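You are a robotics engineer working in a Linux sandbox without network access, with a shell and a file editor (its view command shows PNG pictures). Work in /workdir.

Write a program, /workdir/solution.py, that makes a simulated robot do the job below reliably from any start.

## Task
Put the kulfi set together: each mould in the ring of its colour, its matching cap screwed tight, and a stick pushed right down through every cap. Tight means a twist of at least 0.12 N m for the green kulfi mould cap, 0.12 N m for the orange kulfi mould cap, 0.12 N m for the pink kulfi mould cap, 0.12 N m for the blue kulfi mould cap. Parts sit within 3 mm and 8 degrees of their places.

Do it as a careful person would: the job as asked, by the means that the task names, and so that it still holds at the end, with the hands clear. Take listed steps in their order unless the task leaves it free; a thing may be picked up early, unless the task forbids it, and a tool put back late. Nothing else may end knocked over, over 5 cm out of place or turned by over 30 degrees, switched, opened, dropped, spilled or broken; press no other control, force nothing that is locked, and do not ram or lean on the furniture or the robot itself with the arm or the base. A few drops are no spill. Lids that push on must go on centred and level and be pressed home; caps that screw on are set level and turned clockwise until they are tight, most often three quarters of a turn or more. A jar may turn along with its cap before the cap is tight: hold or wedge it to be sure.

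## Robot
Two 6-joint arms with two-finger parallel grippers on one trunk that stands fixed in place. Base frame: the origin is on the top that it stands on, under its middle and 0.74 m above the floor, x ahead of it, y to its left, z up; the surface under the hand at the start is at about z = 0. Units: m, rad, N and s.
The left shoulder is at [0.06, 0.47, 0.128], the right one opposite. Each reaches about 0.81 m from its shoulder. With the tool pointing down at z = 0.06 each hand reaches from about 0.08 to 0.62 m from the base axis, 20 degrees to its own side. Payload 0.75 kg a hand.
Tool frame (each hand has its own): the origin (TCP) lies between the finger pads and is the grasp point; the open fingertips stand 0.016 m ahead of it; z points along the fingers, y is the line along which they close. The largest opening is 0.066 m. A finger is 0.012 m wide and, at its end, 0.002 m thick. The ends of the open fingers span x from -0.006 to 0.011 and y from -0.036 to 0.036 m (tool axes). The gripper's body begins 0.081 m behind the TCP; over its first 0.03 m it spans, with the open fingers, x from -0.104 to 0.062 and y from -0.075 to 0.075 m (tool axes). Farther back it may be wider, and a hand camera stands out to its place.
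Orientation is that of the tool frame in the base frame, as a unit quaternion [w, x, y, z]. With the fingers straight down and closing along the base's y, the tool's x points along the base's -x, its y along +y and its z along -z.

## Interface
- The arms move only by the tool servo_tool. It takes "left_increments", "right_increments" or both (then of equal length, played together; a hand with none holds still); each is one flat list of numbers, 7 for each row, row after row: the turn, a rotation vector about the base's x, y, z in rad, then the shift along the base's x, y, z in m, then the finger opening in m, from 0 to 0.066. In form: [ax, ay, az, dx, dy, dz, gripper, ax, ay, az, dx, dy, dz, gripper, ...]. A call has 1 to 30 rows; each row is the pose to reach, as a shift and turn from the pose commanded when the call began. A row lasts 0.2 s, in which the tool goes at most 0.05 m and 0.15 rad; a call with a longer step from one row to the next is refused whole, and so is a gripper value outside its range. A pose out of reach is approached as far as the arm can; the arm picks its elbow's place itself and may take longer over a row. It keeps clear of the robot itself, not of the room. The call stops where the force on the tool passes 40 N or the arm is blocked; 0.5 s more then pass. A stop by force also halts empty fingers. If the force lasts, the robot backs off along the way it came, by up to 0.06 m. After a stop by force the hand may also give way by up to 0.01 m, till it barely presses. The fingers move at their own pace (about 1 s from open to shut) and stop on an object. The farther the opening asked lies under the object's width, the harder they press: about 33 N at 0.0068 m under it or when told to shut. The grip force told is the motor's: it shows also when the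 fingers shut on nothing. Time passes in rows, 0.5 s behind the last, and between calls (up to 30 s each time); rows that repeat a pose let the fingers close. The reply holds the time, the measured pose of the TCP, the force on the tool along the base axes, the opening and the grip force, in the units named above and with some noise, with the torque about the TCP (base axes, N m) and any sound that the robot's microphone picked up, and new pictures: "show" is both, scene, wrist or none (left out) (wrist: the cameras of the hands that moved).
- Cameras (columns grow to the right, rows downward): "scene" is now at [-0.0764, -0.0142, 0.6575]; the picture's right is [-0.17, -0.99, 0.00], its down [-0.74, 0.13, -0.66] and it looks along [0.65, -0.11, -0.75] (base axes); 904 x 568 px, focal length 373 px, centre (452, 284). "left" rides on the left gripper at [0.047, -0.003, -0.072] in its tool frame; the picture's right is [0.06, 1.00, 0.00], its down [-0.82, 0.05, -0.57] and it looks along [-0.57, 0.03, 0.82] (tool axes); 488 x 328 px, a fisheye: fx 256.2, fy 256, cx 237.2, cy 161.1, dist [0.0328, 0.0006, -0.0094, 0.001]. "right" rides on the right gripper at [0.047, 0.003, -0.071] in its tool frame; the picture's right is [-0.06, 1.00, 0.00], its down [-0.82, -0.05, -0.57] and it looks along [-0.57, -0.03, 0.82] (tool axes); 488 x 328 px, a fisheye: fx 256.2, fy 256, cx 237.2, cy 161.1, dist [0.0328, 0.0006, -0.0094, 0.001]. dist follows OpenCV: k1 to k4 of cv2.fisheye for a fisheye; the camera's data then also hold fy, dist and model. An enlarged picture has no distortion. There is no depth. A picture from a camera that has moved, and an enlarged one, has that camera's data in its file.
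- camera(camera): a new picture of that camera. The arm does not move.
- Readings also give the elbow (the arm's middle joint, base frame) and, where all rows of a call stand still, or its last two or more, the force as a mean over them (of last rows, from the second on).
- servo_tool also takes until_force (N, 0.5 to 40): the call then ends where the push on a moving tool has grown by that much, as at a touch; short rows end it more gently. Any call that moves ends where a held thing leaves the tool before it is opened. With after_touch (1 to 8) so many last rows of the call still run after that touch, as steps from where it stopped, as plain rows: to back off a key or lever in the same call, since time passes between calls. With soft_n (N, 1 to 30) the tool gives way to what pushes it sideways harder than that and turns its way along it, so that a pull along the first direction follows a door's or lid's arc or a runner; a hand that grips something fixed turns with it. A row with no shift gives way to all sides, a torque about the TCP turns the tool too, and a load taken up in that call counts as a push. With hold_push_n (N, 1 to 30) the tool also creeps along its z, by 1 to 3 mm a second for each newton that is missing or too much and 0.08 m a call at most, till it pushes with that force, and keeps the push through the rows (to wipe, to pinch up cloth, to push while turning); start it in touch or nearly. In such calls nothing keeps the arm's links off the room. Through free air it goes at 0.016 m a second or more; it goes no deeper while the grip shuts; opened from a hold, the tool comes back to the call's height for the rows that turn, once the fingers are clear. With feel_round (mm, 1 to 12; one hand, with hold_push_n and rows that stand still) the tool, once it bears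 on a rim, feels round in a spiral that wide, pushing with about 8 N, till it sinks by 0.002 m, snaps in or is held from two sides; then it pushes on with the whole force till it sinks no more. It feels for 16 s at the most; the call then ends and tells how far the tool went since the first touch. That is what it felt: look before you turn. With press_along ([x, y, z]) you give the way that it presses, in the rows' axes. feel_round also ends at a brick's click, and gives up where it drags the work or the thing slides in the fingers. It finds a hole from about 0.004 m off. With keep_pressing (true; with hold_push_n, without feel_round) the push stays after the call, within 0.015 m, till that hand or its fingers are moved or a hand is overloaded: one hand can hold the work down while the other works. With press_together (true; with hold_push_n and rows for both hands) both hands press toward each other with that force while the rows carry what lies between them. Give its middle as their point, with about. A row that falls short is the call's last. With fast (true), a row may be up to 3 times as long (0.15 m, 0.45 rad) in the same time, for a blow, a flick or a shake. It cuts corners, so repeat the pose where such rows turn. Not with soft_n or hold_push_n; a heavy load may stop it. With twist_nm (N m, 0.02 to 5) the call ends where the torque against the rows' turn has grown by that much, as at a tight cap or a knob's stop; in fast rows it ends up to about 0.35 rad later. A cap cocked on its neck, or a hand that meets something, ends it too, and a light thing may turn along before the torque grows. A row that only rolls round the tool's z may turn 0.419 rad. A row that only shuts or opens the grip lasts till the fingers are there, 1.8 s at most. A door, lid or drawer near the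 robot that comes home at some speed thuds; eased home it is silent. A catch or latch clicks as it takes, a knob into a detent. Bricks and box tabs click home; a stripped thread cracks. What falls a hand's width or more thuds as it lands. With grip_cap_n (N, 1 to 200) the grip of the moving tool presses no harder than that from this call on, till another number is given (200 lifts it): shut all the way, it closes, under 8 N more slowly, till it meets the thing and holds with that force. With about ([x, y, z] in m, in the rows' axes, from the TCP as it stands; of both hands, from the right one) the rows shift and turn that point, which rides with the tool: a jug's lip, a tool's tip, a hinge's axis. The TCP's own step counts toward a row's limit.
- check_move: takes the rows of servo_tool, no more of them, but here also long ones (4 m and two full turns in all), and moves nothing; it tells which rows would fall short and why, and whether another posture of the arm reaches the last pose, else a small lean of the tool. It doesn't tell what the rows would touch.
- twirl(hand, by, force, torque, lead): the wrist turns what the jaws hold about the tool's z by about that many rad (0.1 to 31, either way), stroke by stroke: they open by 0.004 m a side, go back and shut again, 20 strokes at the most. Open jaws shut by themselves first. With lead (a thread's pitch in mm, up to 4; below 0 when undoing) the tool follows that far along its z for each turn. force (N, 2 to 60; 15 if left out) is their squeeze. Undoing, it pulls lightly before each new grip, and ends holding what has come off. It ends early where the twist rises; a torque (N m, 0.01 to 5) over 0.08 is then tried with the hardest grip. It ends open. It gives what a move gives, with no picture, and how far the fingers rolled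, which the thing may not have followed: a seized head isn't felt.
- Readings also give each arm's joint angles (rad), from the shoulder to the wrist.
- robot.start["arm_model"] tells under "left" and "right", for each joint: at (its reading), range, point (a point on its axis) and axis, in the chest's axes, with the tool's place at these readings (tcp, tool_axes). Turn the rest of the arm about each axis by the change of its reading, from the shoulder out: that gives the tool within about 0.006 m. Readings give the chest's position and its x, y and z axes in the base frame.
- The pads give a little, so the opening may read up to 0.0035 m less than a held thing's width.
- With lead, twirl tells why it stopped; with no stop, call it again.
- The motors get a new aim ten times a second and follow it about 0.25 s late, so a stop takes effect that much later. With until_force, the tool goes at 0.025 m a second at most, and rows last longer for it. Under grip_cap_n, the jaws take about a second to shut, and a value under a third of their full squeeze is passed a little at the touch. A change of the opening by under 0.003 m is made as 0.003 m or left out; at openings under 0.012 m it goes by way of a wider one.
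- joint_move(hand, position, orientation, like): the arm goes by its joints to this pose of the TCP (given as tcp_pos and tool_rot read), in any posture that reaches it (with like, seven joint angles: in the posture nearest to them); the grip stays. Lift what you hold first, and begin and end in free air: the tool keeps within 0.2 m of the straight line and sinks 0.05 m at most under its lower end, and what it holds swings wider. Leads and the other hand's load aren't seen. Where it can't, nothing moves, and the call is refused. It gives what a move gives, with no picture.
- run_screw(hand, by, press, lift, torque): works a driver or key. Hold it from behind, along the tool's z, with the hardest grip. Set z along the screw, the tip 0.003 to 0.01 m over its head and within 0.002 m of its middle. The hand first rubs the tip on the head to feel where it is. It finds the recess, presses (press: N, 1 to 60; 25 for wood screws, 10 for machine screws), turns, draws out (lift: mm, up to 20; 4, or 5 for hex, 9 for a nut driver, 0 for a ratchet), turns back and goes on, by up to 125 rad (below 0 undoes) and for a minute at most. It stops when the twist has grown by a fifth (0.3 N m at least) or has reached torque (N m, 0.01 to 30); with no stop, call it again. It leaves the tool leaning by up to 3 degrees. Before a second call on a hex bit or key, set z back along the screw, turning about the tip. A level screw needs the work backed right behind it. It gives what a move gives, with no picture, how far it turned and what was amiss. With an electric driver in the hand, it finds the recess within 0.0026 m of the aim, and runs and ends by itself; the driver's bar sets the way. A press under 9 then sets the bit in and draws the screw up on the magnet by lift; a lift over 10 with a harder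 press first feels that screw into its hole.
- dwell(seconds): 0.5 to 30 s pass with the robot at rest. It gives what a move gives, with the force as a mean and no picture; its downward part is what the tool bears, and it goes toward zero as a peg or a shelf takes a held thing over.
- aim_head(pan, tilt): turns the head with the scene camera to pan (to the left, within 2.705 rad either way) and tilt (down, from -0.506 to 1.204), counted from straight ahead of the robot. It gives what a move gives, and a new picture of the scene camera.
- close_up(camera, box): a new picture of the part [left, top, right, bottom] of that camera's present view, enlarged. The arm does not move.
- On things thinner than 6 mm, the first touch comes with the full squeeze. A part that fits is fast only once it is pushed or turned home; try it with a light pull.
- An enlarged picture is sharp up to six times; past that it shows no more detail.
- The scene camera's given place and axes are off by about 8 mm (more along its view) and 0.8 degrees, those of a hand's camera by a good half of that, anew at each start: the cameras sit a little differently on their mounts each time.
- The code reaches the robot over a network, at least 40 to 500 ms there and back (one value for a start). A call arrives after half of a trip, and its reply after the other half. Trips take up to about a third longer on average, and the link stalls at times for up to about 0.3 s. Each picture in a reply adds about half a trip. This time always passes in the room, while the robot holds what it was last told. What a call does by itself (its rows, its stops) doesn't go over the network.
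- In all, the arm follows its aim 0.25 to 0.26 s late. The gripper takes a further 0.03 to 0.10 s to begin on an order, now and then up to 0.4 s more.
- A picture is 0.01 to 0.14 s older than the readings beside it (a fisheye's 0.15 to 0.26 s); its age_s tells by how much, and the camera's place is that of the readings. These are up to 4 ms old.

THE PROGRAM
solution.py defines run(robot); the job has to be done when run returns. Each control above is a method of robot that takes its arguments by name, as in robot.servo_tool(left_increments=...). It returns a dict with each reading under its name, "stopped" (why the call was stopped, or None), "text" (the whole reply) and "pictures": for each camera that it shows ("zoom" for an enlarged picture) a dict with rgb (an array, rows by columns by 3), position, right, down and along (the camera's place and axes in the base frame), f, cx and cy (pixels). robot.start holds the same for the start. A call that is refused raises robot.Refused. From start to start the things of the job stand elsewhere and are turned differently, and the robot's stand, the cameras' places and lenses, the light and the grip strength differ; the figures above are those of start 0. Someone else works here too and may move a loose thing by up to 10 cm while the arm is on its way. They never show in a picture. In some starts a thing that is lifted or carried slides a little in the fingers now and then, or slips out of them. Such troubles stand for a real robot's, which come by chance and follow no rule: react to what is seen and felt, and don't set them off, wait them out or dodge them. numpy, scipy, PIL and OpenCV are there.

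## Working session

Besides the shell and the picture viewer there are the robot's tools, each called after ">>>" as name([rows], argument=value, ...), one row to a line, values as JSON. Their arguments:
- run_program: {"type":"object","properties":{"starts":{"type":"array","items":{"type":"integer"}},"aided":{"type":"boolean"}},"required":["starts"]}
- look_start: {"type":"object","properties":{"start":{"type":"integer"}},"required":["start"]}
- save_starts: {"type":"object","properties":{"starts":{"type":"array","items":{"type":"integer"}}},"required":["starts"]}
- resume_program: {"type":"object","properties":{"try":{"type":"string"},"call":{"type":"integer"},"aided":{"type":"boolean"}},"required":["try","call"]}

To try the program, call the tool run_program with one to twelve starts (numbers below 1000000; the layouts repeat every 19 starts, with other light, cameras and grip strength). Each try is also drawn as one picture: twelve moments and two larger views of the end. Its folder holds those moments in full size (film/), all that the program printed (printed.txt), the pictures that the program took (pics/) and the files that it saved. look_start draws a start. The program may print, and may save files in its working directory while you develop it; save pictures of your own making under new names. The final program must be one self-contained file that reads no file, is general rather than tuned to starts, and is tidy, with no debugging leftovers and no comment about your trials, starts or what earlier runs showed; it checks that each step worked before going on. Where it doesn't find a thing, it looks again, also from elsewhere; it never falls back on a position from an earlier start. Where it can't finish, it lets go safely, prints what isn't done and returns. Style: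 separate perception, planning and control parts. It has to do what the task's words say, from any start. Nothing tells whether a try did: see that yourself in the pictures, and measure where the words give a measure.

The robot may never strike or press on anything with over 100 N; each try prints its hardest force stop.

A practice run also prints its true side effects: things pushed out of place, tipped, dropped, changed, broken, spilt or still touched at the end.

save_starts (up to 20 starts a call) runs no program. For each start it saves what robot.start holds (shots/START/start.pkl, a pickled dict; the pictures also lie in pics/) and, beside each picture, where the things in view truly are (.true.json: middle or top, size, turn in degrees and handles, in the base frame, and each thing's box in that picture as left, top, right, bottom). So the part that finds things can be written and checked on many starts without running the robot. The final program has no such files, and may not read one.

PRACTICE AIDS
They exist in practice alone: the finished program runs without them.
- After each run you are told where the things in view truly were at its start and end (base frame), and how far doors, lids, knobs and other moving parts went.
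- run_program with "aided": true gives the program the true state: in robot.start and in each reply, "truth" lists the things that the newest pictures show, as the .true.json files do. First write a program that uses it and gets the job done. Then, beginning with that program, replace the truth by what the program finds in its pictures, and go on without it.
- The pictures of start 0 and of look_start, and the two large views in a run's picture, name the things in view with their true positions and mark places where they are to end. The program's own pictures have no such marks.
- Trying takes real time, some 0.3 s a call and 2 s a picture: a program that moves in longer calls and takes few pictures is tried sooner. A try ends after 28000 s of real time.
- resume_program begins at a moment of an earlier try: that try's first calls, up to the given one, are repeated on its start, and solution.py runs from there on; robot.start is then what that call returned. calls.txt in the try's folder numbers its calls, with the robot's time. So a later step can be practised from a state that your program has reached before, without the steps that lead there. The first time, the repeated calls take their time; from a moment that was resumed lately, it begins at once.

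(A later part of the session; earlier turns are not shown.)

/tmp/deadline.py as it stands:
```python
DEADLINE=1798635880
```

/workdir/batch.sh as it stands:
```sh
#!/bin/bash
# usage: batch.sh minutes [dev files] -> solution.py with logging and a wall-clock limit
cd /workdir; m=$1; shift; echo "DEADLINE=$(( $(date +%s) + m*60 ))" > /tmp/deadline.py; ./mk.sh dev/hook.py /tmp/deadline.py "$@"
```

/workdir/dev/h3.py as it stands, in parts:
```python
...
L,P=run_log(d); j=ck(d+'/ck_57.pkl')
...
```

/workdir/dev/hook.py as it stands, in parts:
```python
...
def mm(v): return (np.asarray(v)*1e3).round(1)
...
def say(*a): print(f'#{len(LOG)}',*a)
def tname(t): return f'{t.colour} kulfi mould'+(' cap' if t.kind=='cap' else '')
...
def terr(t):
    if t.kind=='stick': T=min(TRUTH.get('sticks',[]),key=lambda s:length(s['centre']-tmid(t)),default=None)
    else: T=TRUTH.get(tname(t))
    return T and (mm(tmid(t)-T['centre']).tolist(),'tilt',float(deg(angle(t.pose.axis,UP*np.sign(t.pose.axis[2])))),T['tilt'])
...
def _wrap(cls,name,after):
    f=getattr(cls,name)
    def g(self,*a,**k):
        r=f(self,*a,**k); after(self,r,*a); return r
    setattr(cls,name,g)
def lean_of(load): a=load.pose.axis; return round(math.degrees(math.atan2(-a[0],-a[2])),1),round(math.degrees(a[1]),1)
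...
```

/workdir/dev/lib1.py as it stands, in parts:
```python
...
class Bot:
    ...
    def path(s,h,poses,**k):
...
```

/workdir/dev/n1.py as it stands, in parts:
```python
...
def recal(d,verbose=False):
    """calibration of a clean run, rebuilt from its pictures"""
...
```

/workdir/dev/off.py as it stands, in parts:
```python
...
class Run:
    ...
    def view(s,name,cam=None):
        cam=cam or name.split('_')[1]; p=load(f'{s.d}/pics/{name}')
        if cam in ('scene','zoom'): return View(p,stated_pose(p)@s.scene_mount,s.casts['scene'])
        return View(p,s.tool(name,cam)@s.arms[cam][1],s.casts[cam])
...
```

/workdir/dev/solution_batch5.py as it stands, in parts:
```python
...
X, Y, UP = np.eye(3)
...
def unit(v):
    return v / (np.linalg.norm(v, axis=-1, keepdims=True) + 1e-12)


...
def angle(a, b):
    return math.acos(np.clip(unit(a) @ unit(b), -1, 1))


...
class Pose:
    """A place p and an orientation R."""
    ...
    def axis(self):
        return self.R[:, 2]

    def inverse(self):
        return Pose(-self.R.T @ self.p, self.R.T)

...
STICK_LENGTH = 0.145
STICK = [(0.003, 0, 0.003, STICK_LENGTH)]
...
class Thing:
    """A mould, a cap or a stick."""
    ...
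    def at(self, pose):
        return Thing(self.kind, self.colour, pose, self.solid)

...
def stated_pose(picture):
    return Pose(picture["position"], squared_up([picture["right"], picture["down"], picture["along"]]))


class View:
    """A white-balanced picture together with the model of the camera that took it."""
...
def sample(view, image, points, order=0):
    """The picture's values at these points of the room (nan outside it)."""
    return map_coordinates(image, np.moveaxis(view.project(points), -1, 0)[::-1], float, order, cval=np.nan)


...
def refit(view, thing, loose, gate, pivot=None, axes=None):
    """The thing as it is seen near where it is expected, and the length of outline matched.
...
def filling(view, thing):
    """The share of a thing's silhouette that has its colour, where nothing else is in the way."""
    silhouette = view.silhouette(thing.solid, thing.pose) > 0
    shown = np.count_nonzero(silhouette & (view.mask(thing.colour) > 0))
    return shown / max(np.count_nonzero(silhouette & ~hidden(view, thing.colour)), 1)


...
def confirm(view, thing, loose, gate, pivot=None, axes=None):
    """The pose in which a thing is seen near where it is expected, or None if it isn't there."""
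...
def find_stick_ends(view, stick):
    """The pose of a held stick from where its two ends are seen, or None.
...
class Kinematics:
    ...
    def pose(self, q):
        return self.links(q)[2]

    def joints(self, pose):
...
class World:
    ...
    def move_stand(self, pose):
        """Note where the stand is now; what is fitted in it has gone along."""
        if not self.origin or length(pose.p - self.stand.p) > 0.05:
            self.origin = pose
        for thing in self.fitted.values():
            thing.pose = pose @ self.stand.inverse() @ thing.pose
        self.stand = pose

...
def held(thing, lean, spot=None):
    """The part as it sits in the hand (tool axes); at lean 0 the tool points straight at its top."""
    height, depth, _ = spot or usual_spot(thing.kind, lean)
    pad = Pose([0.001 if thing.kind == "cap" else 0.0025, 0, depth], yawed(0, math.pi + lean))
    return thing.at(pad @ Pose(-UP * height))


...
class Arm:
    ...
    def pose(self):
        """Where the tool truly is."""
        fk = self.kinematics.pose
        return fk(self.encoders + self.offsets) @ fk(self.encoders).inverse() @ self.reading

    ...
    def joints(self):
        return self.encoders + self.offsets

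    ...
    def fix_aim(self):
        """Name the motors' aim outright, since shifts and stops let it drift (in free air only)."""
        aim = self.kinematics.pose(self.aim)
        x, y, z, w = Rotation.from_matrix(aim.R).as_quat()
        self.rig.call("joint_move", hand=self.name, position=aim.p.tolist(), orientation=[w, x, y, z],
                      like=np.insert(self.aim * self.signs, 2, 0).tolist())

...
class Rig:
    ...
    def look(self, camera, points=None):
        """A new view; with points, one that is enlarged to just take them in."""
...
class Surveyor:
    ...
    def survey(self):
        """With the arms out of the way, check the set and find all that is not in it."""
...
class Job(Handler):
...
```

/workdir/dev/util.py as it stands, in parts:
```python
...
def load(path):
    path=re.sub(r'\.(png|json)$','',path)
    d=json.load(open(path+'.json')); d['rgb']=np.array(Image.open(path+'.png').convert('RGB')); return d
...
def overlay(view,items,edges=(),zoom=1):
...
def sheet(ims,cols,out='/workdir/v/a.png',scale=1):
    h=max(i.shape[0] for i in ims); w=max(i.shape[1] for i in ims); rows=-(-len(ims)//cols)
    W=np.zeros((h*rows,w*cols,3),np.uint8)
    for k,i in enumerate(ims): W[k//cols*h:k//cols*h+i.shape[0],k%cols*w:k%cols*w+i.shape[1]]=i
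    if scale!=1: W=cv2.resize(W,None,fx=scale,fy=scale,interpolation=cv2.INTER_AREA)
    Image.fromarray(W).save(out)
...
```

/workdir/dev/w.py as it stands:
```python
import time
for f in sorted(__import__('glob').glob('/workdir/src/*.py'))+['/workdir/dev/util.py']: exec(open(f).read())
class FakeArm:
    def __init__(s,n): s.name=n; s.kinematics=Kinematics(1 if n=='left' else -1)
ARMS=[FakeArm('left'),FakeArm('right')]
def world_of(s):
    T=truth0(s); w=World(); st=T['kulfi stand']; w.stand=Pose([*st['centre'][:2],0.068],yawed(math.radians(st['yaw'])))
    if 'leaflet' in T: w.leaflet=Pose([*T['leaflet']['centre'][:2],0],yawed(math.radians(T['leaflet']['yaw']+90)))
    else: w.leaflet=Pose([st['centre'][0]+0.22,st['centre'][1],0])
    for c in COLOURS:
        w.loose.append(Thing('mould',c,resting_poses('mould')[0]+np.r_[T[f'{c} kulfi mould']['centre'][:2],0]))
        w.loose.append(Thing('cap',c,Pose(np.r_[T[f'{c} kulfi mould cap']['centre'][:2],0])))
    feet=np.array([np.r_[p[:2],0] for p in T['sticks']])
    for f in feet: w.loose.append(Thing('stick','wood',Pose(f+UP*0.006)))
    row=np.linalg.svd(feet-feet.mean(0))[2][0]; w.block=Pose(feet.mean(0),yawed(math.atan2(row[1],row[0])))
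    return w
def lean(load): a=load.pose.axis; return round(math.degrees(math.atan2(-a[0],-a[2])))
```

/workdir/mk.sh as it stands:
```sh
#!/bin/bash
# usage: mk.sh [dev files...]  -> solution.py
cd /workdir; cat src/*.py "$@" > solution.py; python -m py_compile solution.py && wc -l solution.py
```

View /workdir/v/a.png

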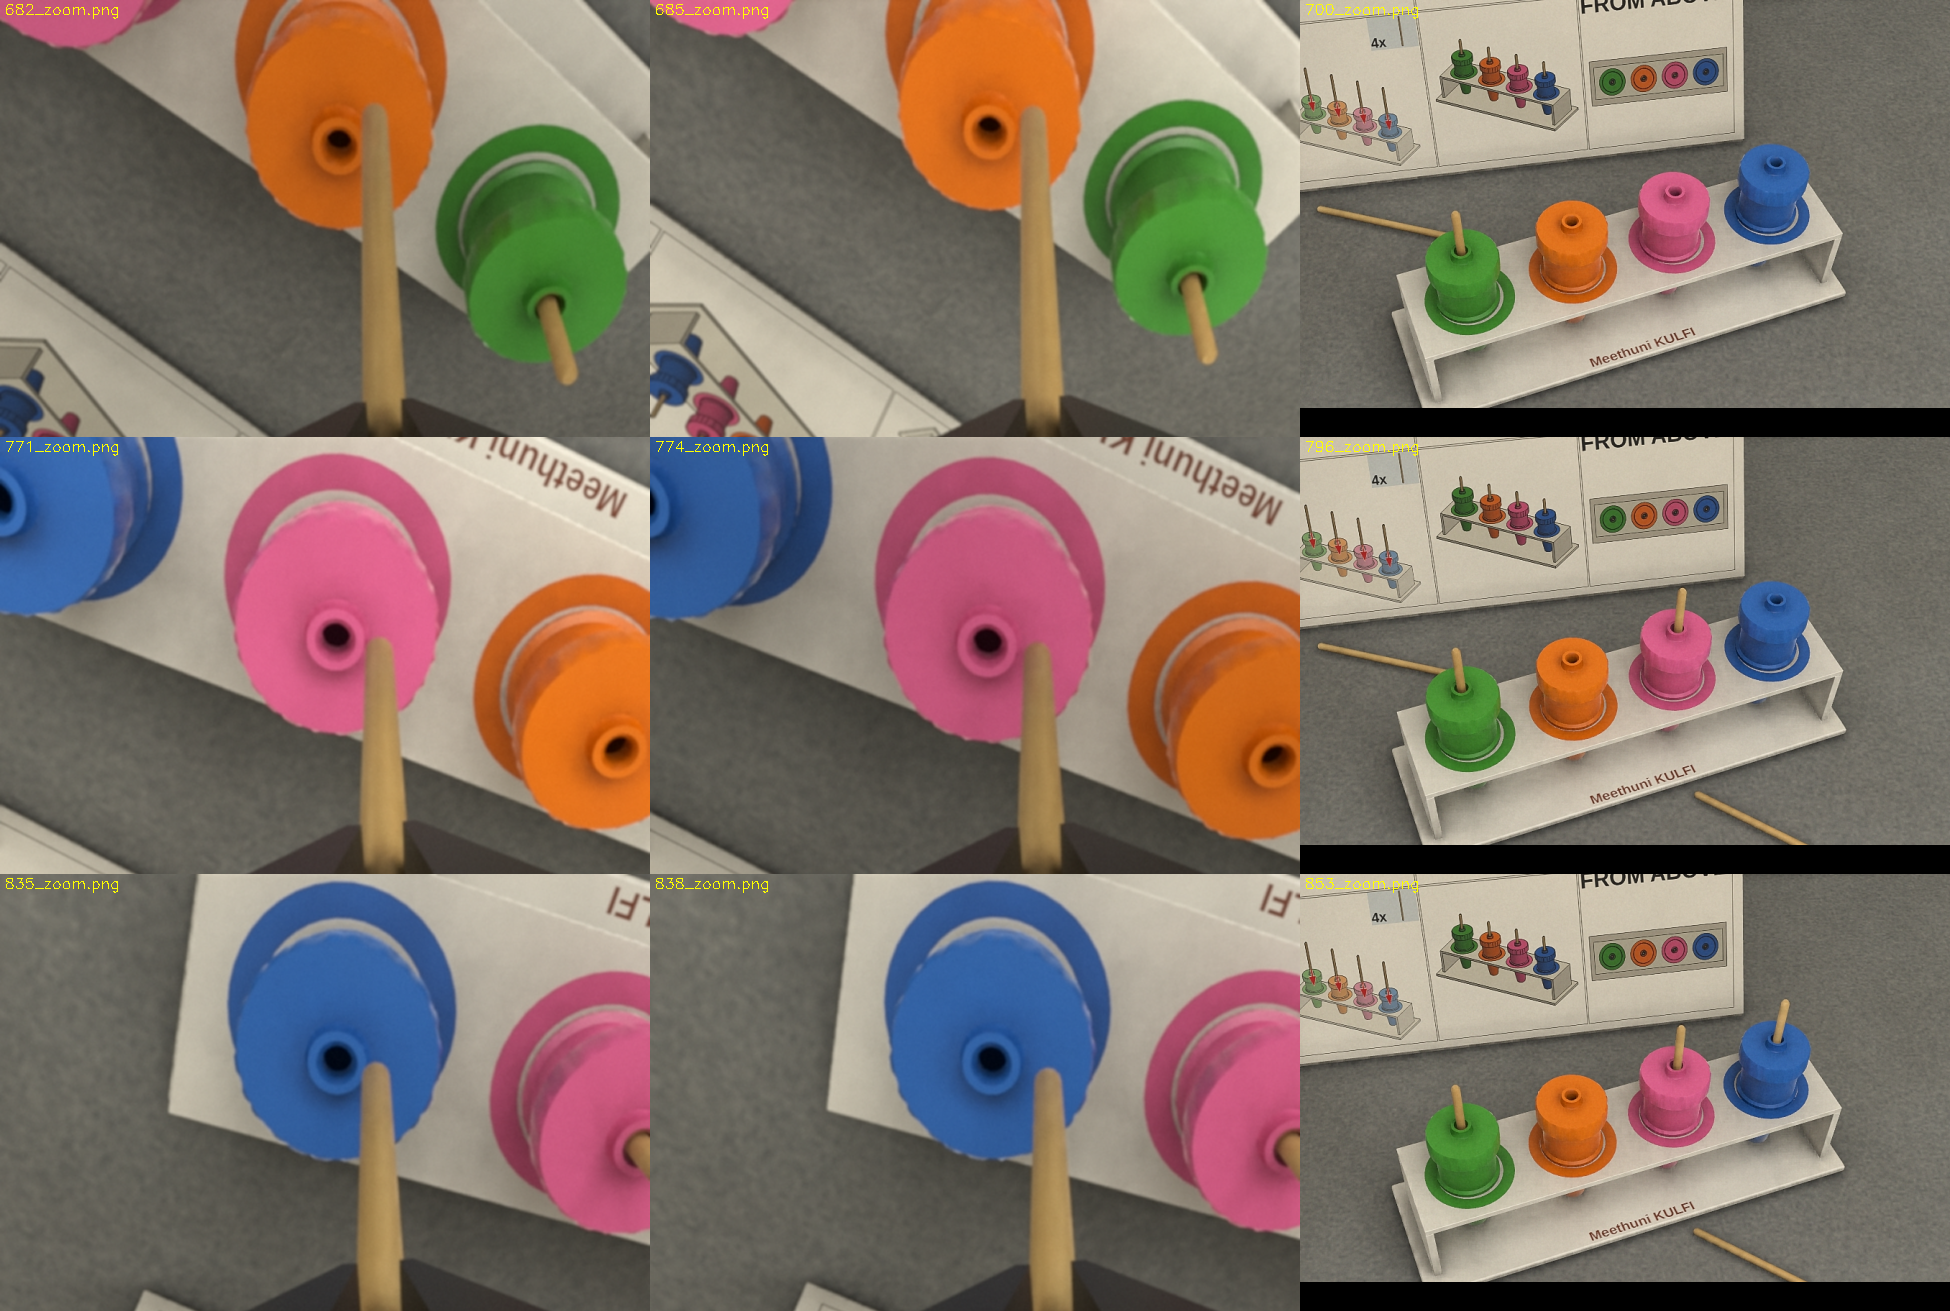

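```bash
cd /workdir && cat > dev/n2.py <<'EOF'
exec(open('/workdir/dev/n1.py').read().split("if __name__")[0])
def zoom(d,n,cam,cal):
    stand,sm,found,hands,casts=cal; p=load(f'{d}/pics/{n:03d}_zoom'); k,mount,_=hands[cam]
    # the enlarged picture carries its own axes: find the tool from the picture before it
    return p
if __name__=='__main__':
    d='runs/035_start175'
    for n in (678,682,685): print(n,{k:v for k,v in json.load(open(glob.glob(f'{d}/pics/{n}_*.json')[0])).items()})
EOF
python dev/n2.py; grep -n "find_stick_ends" dev/*.py | cut -c1-160 | head -20
```

```text
678 {'position': [0.1993, -0.1471, 0.2401], 'right': [-0.9488, 0.3137, 0.0376], 'down': [0.233, 0.6148, 0.7535], 'along': [0.2133, 0.7237, -0.6563], 'f': 256.2, 'cx': 237.2, 'cy': 161.1, 'fy': 256.0, 'dist': [0.0328, 0.0006, -0.0094, 0.001], 'model': 'fisheye', 'age_s': 0.189}
682 {'position': [0.3238, -0.0857, 0.3302], 'right': [-0.7681, 0.6402, -0.0094], 'down': [0.411, 0.5043, 0.7594], 'along': [0.4909, 0.5795, -0.6506], 'f': 543.7, 'cx': 285.4, 'cy': 418.8, 'age_s': 0.174}
685 {'position': [0.3152, -0.0976, 0.3295], 'right': [-0.7739, 0.6334, 0.0031], 'down': [0.3754, 0.4547, 0.8076], 'along': [0.5101, 0.6262, -0.5897], 'f': 533.7, 'cx': 291.7, 'cy': 414.4, 'age_s': 0.185}
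dev/audit.py:12:confirm=lambda v,t,*a:t.pose; confirm_ring=lambda *a:np.zeros(3); find_opening=lambda v,g,*a:g; find_stick_ends=lambda v,s:s.pose; short_of_top=
dev/solution_batch4.py:478:def find_stick_ends(view, stick):
dev/solution_batch4.py:1923:        stick = find_stick_ends(view, arm.carried)
dev/solution_batch5.py:511:def find_stick_ends(view, stick):
dev/solution_batch5.py:2036:        stick = find_stick_ends(view, arm.carried)
```

```bash
cd /workdir && cat > dev/n2.py <<'EOF'
exec(open('/workdir/dev/n1.py').read().split("if __name__")[0])
def hand2(d,n,cam,cal):
    stand,sm,found,hands,casts=cal; p=load(glob.glob(f'{d}/pics/{n:03d}_*.png')[0]); k,mount,_=hands[cam]
    tool=k.pose(k.joints(stated_pose(p)@mount.inverse())+found[cam][0])
    return View(p,tool@found[cam][1],casts[cam]),tool
def aims(d):
    """(picture number, camera, number of the last plain hand picture) of the enlarged hand pictures"""
    fs=sorted(glob.glob(d+'/pics/*.png'),key=lambda f:int(os.path.basename(f).split('_')[0])); last=None
    for f in fs:
        n,name=os.path.basename(f)[:-4].split('_')
        if name in('left','right'): last=name,int(n)
        if name=='zoom' and json.load(open(f[:-3]+'json'))['position'][0]>0.03: yield int(n),*last
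LOOSE=np.array([0.003,0.0004,0.004,0.015,0.08,0.015])
def held_fit(view,tool,load):
    seen=confirm(view,load.at(tool@load.pose),LOOSE,0.008,(load.pose.inverse()@(UP*0.005))[2],tool.R)
    return seen and load.at(tool.inverse()@seen)
def first_load(view,tool):
    st=Thing('stick','wood',Pose()); fits=[]
    for l in np.radians([0,10,-10,17,-17]):
        ld=held(st,l); t,s=refit(view,ld.at(tool@ld.pose),LOOSE,0.008,0.125,tool.R); fits.append((s*filling(view,t),l,st.at(tool.inverse()@t.pose)))
    return max(fits,key=lambda f:f[0])[2]
def profile(view,stick):
    eye,span=view.pose.p,STICK_LENGTH; first=unit(stick.pose.p-eye); second=unit(stick.pose.axis-(stick.pose.axis@first)*first)
    reach=angle(first,stick.pose@(UP*span)-eye); angles=np.arange(-0.12,reach+0.25,0.0005); rays=np.outer(np.cos(angles),first)+np.outer(np.sin(angles),second)
    colours=np.stack([sample(view,view.rgb[...,k],eye+rays,1) for k in range(3)],-1)+0.004; tints=colours/colours.sum(1,keepdims=True)
    return angles,np.linalg.norm(tints-np.nanmedian(tints[(angles>0.15*reach)&(angles<0.6*reach)],0),axis=1),tints
if __name__=='__main__':
    d=sys.argv[1]; cal=recal(d); ims=[]; prev=None
    for n,cam,m in aims(d):
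        if m!=prev: ld=first_load(*hand2(d,m,cam,cal)); prev=m
        v,tool=hand2(d,n,cam,cal); l2=held_fit(v,tool,ld) or ld; st=l2.at(tool@l2.pose); e=find_stick_ends(v,st)
        a,off,t=profile(v,st)
        print(n,cam,'fit',(l2.pose.p*1e3).round(1),lean(l2),'ends',e and ((tool.inverse()@e).p*1e3).round(1),e and lean(st.at(tool.inverse()@e)),'off',off[:360:20].round(2))
        if e: ld=st.at(tool.inverse()@e)
        if n in (682,685,719,733,736,915): ims.append(overlay(v,[(STICK,e or st.pose)],zoom=1))
    sheet(ims,3)
EOF
python dev/n2.py runs/035_start175
```

```text
646 left fit [ 27.3  -0.6 127.4] 11 ends [ 27.3  -0.6 127.3] 11 off [ nan  nan 0.17 0.23 0.23 0.23 0.23 0.23 0.23 0.23 0.22 0.05 0.05 0.04 0.03 0.04 0.03 0.02]
649 left fit [ 27.2  -0.6 127.3] 11 ends [ 27.4  -0.6 127.3] 11 off [ nan  nan 0.23 0.23 0.23 0.24 0.23 0.23 0.23 0.23 0.21 0.06 0.05 0.04 0.04 0.04 0.03 0.03]
682 right fit [ 30.   -0.  132.7] 14 ends [ 30.5  -0.  132.5] 14 off [ nan 0.08 0.21 0.2  0.23 0.24 0.24 0.24 0.24 0.25 0.23 0.02 0.01 0.01 0.01 0.01 0.01 0.01]
685 right fit [ 30.2  -0.1 133.1] 14 ends [ 30.4  -0.1 133.1] 14 off [ nan 0.21 0.21 0.23 0.24 0.24 0.24 0.25 0.24 0.24 0.23 0.02 0.02 0.01 0.01 0.01 0.01 0.01]
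719 right fit [ 24.4  -0.2 132.4] 13 ends [ 25.   -0.2 132.2] 13 off [0.22 0.21 0.23 0.23 0.24 0.24 0.24 0.24 0.24 0.25 0.22 0.03 0.02 0.02 0.02 0.02 0.02 0.01]
733 right fit [ 23.4  -0.3 130.9] 12 ends [ 24.9  -0.2 130.5] 12 off [0.18 0.18 0.17 0.17 0.17 0.17 0.17 0.18 0.17 0.18 0.07 0.04 0.03 0.03 0.03 0.02 0.02 0.02]
736 right fit [ 24.6  -0.3 131.5] 13 ends [ 25.   -0.2 131.4] 13 off [0.14 0.16 0.17 0.17 0.17 0.17 0.17 0.17 0.17 0.17 0.17 0.04 0.03 0.03 0.03 0.03 0.02 0.02]
771 right fit [ -1.8  -0.5 134.8] 0 ends [ -1.4  -0.5 134.6] 0 off [0.16 0.17 0.17 0.17 0.17 0.17 0.17 0.17 0.17 0.17 0.17 0.03 0.03 0.02 0.02 0.02 0.01 0.01]
774 right fit [ -2.4  -0.5 135.3] 0 ends [ -1.6  -0.5 135.1] 0 off [0.17 0.17 0.17 0.17 0.17 0.17 0.17 0.18 0.17 0.18 0.16 0.03 0.03 0.03 0.02 0.02 0.01 0.01]
835 right fit [ -0.7  -0.3 140.5] 2 ends [ -0.9  -0.3 140.1] 2 off [0.36 0.4  0.4  0.4  0.4  0.4  0.41 0.41 0.41 0.41 0.41 0.05 0.04 0.03 0.02 0.02 0.01 0.01]
838 right fit [ -0.8  -0.3 140.4] 2 ends [ -0.8  -0.3 139.9] 2 off [0.33 0.4  0.4  0.4  0.4  0.41 0.41 0.41 0.41 0.41 0.41 0.05 0.04 0.03 0.02 0.02 0.01 0.01]
915 right fit [ 39.1   0.  124.7] 18 ends [ 39.4   0.  124.4] 18 off [ nan  nan  nan  nan  nan 0.25 0.24 0.25 0.25 0.25 0.24 0.03 0.03 0.02 0.02 0.02 0.02 0.02]
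918 right fit [ 38.9   0.  124.4] 17 ends [ 39.3   0.  124.2] 18 off [ nan  nan  nan  nan  nan 0.25 0.24 0.25 0.25 0.25 0.23 0.02 0.02 0.02 0.02 0.01 0.01 0.01]
```

View /workdir/v/a.png

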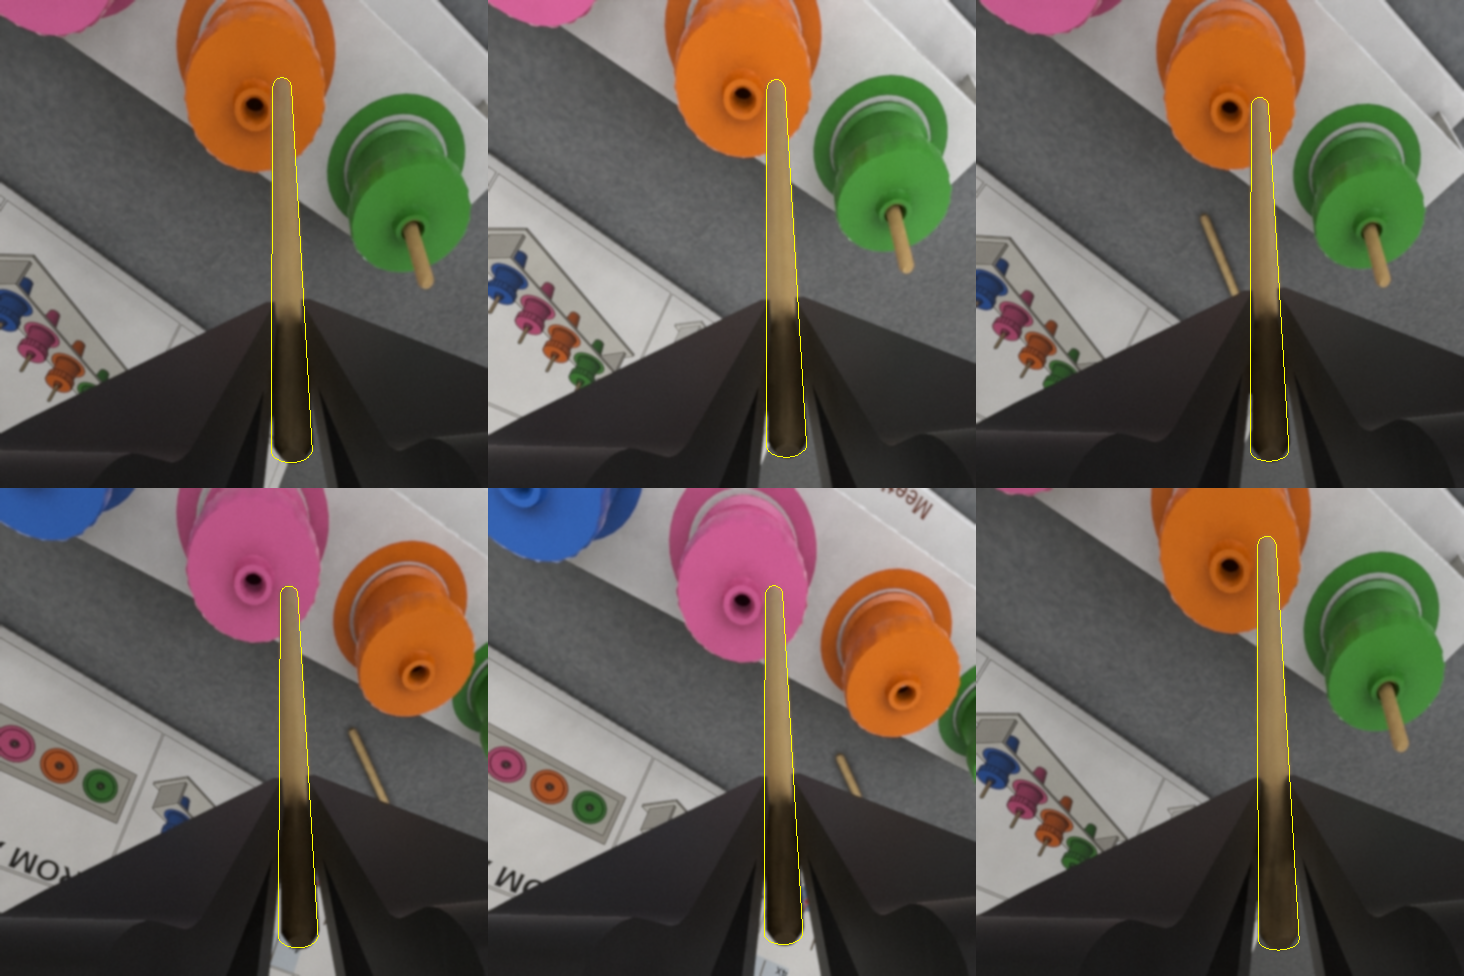

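```bash
cd /workdir && sed -n '608,618p' runs/035_start175/calls.txt | tr '\n' ';'; echo; sed -n 60,200p dev/hook.py | cut -c1-260
```

```text
608 1291.5 s servo_tool;609 1292.7 s servo_tool;610 1294.5 s servo_tool;611 1296.9 s servo_tool;612 1300.9 s servo_tool;613 1302.1 s joint_move;614 1302.6 s close_up;615 1304.7 s camera;616 1309.1 s servo_tool;617 1313.0 s servo_tool;618 1314.1 s joint_move;
    say('  see',thing,('OK' if length(first.middle-seen.middle)<1e-9 else 'OK2') if r else 'NO','moved',mm(seen.middle-thing.middle),'turn',deg(angle(seen.pose.axis,thing.pose.axis)),'sup1 %.2f share %.2f'%(sup,filling(v,seen)),'err',terr(seen) if TRUTH else '
    return r
_wrap(Job,'check_load',lambda j,r,a,*x:say('  in hand',a.name,a.load,'pad',padpt(a.load),'lean',lean_of(a.load),'gap',a.gap))
_wrap(Job,'grasp',lambda j,r,a,*x:say('grasped',a.name,a.load,'pad',padpt(a.load),'lean',lean_of(a.load),'gap',a.gap,'q',a.joints.round(2),'lead',mm(lead(a)),'est',mm(lead_est(a))))
_wrap(Job,'release',lambda j,r,a:say('released',a.name))
LAST=[np.zeros(3)]
def confirm_ring(view, stand, colour):
    guess = stand @ Pose(ring_offset(colour))
    fit = Fit(view, stand_parts(ring_offset(colour)), guess, spread(0.01, 0.002, 1e-4, 0.01), 0.008)
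    paint = fit.pose @ rim_points([(0.0286, 0, 0.0286, 0)], 24)
    shown, covered = (np.nansum(sample(view, image, paint)) for image in (view.mask(colour), hidden(view, colour) * 1))
    r=fit.pose.p - guess.p; ok=fit.support > 0.045 and shown > 0.8 * (view.shows(paint).sum() - covered)
    say('  ring',colour,'OK' if ok else 'NO','shift',mm(r),'sup %.3f'%fit.support,shown,view.shows(paint).sum(),covered)
    if ok: LAST[0]=r
    return r if ok else None
def find_opening(view, guess, radius, within=0.009):
    steps = np.arange(-within, within, 0.0002)
    middles, circle = guess + level_grid(steps, steps), rim_points([(1, 0, 1, 0)])[:24]
    brightness, scores = view.rgb.mean(2), []
    for size in radius + np.array([-0.0004, 0, 0.0004]):
        rim, hollow = (sample(view, brightness, middles + circle * (size + way * 0.0007), 1) for way in (1, -1))
        scores.append(np.nansum(np.tanh(2 * (rim - hollow) / (rim + hollow + 0.02)), axis=1) / len(circle))
    scores = np.max(scores, 0); r=middles[scores.argmax(), 0]
    say('  opening' if view.pose.p[2]<0.55 else '  headopening',radius,'score %.2f'%scores.max(),mm(r),mm(r-guess))
    return r if scores.max() > 0.22 else None
_fm=find_stack
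def find_stack(view,c,*a):
    r=_fm(view,c,*a); say('  stack',c,r and {k:mm(v).tolist() for k,v in r.items()}); return r
def _smo(j,r,a,c):
    T=[TRUTH.get(c+' kulfi mould'+x) for x in (' cap','')]
    say('  mouth miss',mm(a.carried.pose.p-r),'true',all(T) and (mm(np.subtract(T[0]['centre'],T[1]['centre'])),T[0]['tilt'],T[1]['tilt']))
_wrap(Job,'centre_cap',_smo)
def st(a): return f"z {a.pose.p[2]*1e3:.1f} xy {mm(a.pose.p[:2])} q6 {a.joints[5]:.2f} F {a.force} T {a.torque} gap {a.gap}"
def _pre(cls,name,before):
    f=getattr(cls,name)
    def g(self,*a,**k):
        before(self,*a,**k); return f(self,*a,**k)
    setattr(cls,name,g)
_wrap(Arm,'trim',lambda a,r,*x:say('  trim',mm(r)))
_wrap(Arm,'press',lambda a,r,f:f and say('  press',f,st(a)))
_wrap(Arm,'sink',lambda a,r,f:say('  sink',mm(f),st(a),'tip',mm(a.carried.pose.p) if a.load else ''))
_wrap(Job,'twist_cap',lambda j,r,a,c,*x,**k:say('twisted',c,x,r,st(a)))
_wrap(Job,'thread_stick',lambda j,r,a,*x:say('threaded',mm(r),'tip',mm(a.carried.pose.p),st(a)))
_pre(Job,'release',lambda j,a:say('releasing',a.load,mm(a.carried.pose.p),'tilt',deg(angle(a.carried.pose.axis,UP)),st(a)))
import traceback
T0=time.time(); LIMIT=8400
class Abort(BaseException): pass
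BAD=[]; MAXBAD=6
def _guard(name):
    f=getattr(Job,name)
    def g(j,*a):
        if name.startswith('fit_'):
            say('==== DO',name,*a,'t',j.rig.time,'real',round(time.time()-T0)); save()
        if name=='survey':
            if time.time()>DEADLINE or len(BAD)>=MAXBAD: raise Abort
            checkpoint(j,str(len(LOG)))
        try: return f(j,*a)
        except Setback as e: BAD.append(1); say('(setback in)',name,traceback.extract_tb(e.__traceback__)[-1].name,[x.name for x in traceback.extract_tb(e.__traceback__) if x.name!='g']); raise
        except Exception:
            print('CRASH',traceback.format_exc()); BAD.extend([1]*3); raise Setback('crash')
    setattr(Job,name,g)
for _n in ('fit_mould','fit_cap','fit_stick','survey','withdraw','bring_within_reach'): _guard(_n)
def _sp(j,r,*x):
    w=j.world; say('parts',[t.colour[0]+t.kind[0]+('L' if t.lying else ('^' if t.pose.axis[2]>0 else 'v'))+'%d,%d'%tuple(mm(t.middle[:2])) for t in w.loose],'done',len(w.done),'fitted',len(w.fitted),'leaflet',w.leaflet and mm(w.leaflet.p),TRUTH.get('leaflet',{
_wrap(Job,'search_parts',_sp)
_wrap(Job,'track_stand',lambda j,r:say('  stand',mm(j.world.stand.p),deg(math.atan2(j.world.stand.R[1,0],j.world.stand.R[0,0]))))
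_wrap(Job,'calibrate',lambda j,r:say('calibrated',*[(a.name,deg(a.offsets),mm(a.mount.p)) for a in j.arms],mm(j.rig.scene_mount.p)))
_pre(Job,'drag_stand',lambda j,c,p:say('DRAG',c,mm(p)))
_pre(Job,'hand_over',lambda j,*x:say('handover'))
_pre(Job,'put_down',lambda j,a,r:say('put_down',mm(r.p)))
_pre(Job,'let_go',lambda j,a:say('LET GO',a.load))
_pre(Job,'withdraw',lambda j:say('withdraw'))
_run=run
def run(robot):
    try: _run(robot)
    except Abort: print('ABORTED')
    finally:
        save()
        print('\n'*2+(' '*99+'\n')*25)
```

```bash
cd /workdir && cat > dev/inject.py <<'EOF'
# usage: inject.py RUNDIR -> /tmp/inject.py, a run() that resumes a clean try with its calibration
exec(open('/workdir/dev/n1.py').read().split("if __name__")[0])
d=os.path.abspath(sys.argv[1]); stand,sm,found,hands,casts=recal(d); s=int(d.split('start')[-1])
st=pickle.load(open(f'/workdir/shots/{s%19}/start.pkl','rb'))
T=lambda P:(P.p,P.R)
pickle.dump(dict(stand=T(stand),sm=T(sm),found={n:(o,T(m)) for n,(o,m) in found.items()},casts=casts,model=st['arm_model'],pics={c:load(f'{d}/pics/000_{c}') for c in casts}),open(f'/workdir/dev/inject_{s}.pkl','wb'))
open('/tmp/inject.py','w').write(f'''
def _prepare(j):
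    j.world.move_stand(Pose(*INJ['stand'])); j.rig.scene_mount=Pose(*INJ['sm']); j.rig.casts=INJ['casts']
    for a in j.arms: a.offsets,a.mount=INJ['found'][a.name][0],Pose(*INJ['found'][a.name][1]); a.fix_aim()
    j.survey()
    for (k,c),t in j.world.fitted.items(): t.tight=True
Job.prepare=_prepare
INJ=pickle.load(open('/workdir/dev/inject_{s}.pkl','rb'))
_run2=run
def run(robot):
    robot.start.setdefault('arm_model',INJ['model']); robot.start['pictures']=INJ['pics']
    _run2(robot)
''')
EOF
python dev/inject.py runs/035_start175 && cat > dev/t3.py <<'EOF'
_fse=find_stick_ends
def find_stick_ends(v,s):
    r=_fse(v,s); say('  ends',r and mm(r.p-s.pose.p),r and mm(r.p),r and terr(s.at(r))); return r
_wrap(Job,'aim_stick',lambda j,r,a,c:say('  aimed hole',mm(r),'true',TRUTH.get(tname(c),{}).get('centre'),'load',mm(a.load.pose.p),lean_of(a.load)))
def _peek(j,r,a,*x):
    j.rig.look(a.name); say('  peek',terr(a.carried),[ (s['centre'],s['tilt']) for s in TRUTH.get('sticks',[])])
_wrap(Job,'thread_stick',_peek)
EOF
./batch.sh 14 dev/t3.py /tmp/inject.py
```

```text
2307 solution.py
```

>>> resume_program(try="035_start175", call=613, aided=true)

```text
start 175: the program ran to its end; ended at 1305 s after 2 calls; force stops 0; side effects: none; picture: runs/036_start175/film.png
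truly, at the start (base frame, m): kulfi stand middle [0.392, -0.071, 0.034], turned -74.0 degrees; green kulfi mould middle [0.483, -0.316, 0.051], turned -87.0 degrees; kulfi stick middle [0.184, 0.02, 0.079], turned -74.0 degrees; orange kulfi mould middle [0.37, 0.183, 0.051], turned -112.0 degrees; kulfi stick middle [0.194, -0.015, 0.079], turned -74.0 degrees; pink kulfi mould middle [0.441, 0.325, 0.051], turned -109.0 degrees; kulfi stick middle [0.204, -0.049, 0.079], turned -74.0 degrees; blue kulfi mould middle [0.405, -0.342, 0.051], turned -116.0 degrees; kulfi stick middle [0.214, -0.084, 0.079], turned -74.0 degrees; green kulfi mould cap middle [0.15, 0.154, 0.01], turned 162.0 degrees; orange kulfi mould cap middle [0.336, -0.488, 0.01], turned -67.0 degrees; pink kulfi mould cap middle [0.236, -0.379, 0.01], turned 59.0 degrees; blue kulfi mould cap middle [0.265, 0.339, 0.01], turned 111.0 degrees; stick block middle [0.196, -0.031, 0.018], turned -74.0 degrees; leaflet middle [0.648, 0.018, 0.133], turned -85.0 degrees
truly, at the end (base frame, m): kulfi stand middle [0.392, -0.07, 0.034], turned -74.0 degrees; green kulfi mould middle [0.359, 0.047, 0.061], turned -80.0 degrees; kulfi stick middle [0.36, 0.046, 0.087], turned -94.0 degrees; orange kulfi mould middle [0.381, -0.03, 0.061], turned -36.0 degrees; kulfi stick middle [0.193, -0.013, 0.079], turned -74.0 degrees; pink kulfi mould middle [0.403, -0.107, 0.061], turned -26.0 degrees; kulfi stick middle [0.203, -0.048, 0.079], turned -74.0 degrees; blue kulfi mould middle [0.427, -0.184, 0.061], turned -67.0 degrees; kulfi stick middle [0.213, -0.082, 0.079], turned -74.0 degrees; green kulfi mould cap middle [0.359, 0.047, 0.111], turned 128.0 degrees; orange kulfi mould cap middle [0.381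, -0.03, 0.111], turned 79.0 degrees; pink kulfi mould cap middle [0.403, -0.107, 0.111], turned 143.0 degrees; blue kulfi mould cap middle [0.427, -0.184, 0.111], turned 155.0 degrees
```

```bash
cd /workdir; ls runs | tail -3; cat runs/036_start175/printed.txt | head -20; cat runs/036_start175/calls.txt | tail -4; tail -32 solution.py
```

```text
035_start188
035_start189
036_start175
ABORTED


                                                                                                   
                                                                                                   
                                                                                                   
                                                                                                   
                                                                                                   
                                                                                                   
                                                                                                   
                                                                                                   
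                                                                                                   
                                                                                                   
                                                                                                   
                                                                                                   
                                                                                                   
                                                                                                   
                                                                                                   
                                                                                                   
                                                                                                   
612 1300.9 s servo_tool
613 1302.1 s joint_move
614 1303.3 s joint_move
615 1304.5 s joint_move
_pre(Job,'drag_stand',lambda j,c,p:say('DRAG',c,mm(p)))
_pre(Job,'hand_over',lambda j,*x:say('handover'))
_pre(Job,'put_down',lambda j,a,r:say('put_down',mm(r.p)))
_pre(Job,'let_go',lambda j,a:say('LET GO',a.load))
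_pre(Job,'withdraw',lambda j:say('withdraw'))
_run=run
def run(robot):
    try: _run(robot)
    except Abort: print('ABORTED')
    finally:
        save()
        print('\n'*2+(' '*99+'\n')*25)
DEADLINE=1798641872
_fse=find_stick_ends
def find_stick_ends(v,s):
    r=_fse(v,s); say('  ends',r and mm(r.p-s.pose.p),r and mm(r.p),r and terr(s.at(r))); return r
_wrap(Job,'aim_stick',lambda j,r,a,c:say('  aimed hole',mm(r),'true',TRUTH.get(tname(c),{}).get('centre'),'load',mm(a.load.pose.p),lean_of(a.load)))
def _peek(j,r,a,*x):
    j.rig.look(a.name); say('  peek',terr(a.carried),[ (s['centre'],s['tilt']) for s in TRUTH.get('sticks',[])])
_wrap(Job,'thread_stick',_peek)

def _prepare(j):
    j.world.move_stand(Pose(*INJ['stand'])); j.rig.scene_mount=Pose(*INJ['sm']); j.rig.casts=INJ['casts']
    for a in j.arms: a.offsets,a.mount=INJ['found'][a.name][0],Pose(*INJ['found'][a.name][1]); a.fix_aim()
    j.survey()
    for (k,c),t in j.world.fitted.items(): t.tight=True
Job.prepare=_prepare
INJ=pickle.load(open('/workdir/dev/inject_175.pkl','rb'))
_run2=run
def run(robot):
    robot.start.setdefault('arm_model',INJ['model']); robot.start['pictures']=INJ['pics']
    _run2(robot)
```

```bash
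cd /workdir && ls -l --time-style=full-iso runs/036_start175 /tmp/deadline.py | cut -c30-; ls -ld --time-style=full-iso runs/035_*/printed.txt | cut -c30-; date -d @1798641872
```

```text
 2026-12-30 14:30:32.426663364 +0000 /tmp/deadline.py



393 1970-01-01 00:00:00.000000000 +0000 calls.txt
096 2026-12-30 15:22:12.388561531 +0000 film
206 1970-01-01 00:00:00.000000000 +0000 film.png
960 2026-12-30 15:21:15.905045318 +0000 log.pkl
511 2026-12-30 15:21:15.905045318 +0000 printed.txt
739 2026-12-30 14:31:52.426333131 +0000 solution.py
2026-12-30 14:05:33.272768072 +0000 runs/035_start173/printed.txt
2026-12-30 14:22:07.875185165 +0000 runs/035_start175/printed.txt
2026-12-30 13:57:29.492789798 +0000 runs/035_start176/printed.txt
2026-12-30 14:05:09.456769142 +0000 runs/035_start177/printed.txt
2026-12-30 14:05:57.888766967 +0000 runs/035_start179/printed.txt
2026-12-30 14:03:27.096773739 +0000 runs/035_start180/printed.txt
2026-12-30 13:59:48.912783537 +0000 runs/035_start182/printed.txt
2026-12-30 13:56:28.516792537 +0000 runs/035_start183/printed.txt
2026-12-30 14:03:02.856774827 +0000 runs/035_start184/printed.txt
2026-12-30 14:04:41.384770403 +0000 runs/035_start185/printed.txt
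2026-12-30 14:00:21.164782089 +0000 runs/035_start188/printed.txt
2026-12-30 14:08:05.684761228 +0000 runs/035_start189/printed.txt
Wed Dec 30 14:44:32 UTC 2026
```

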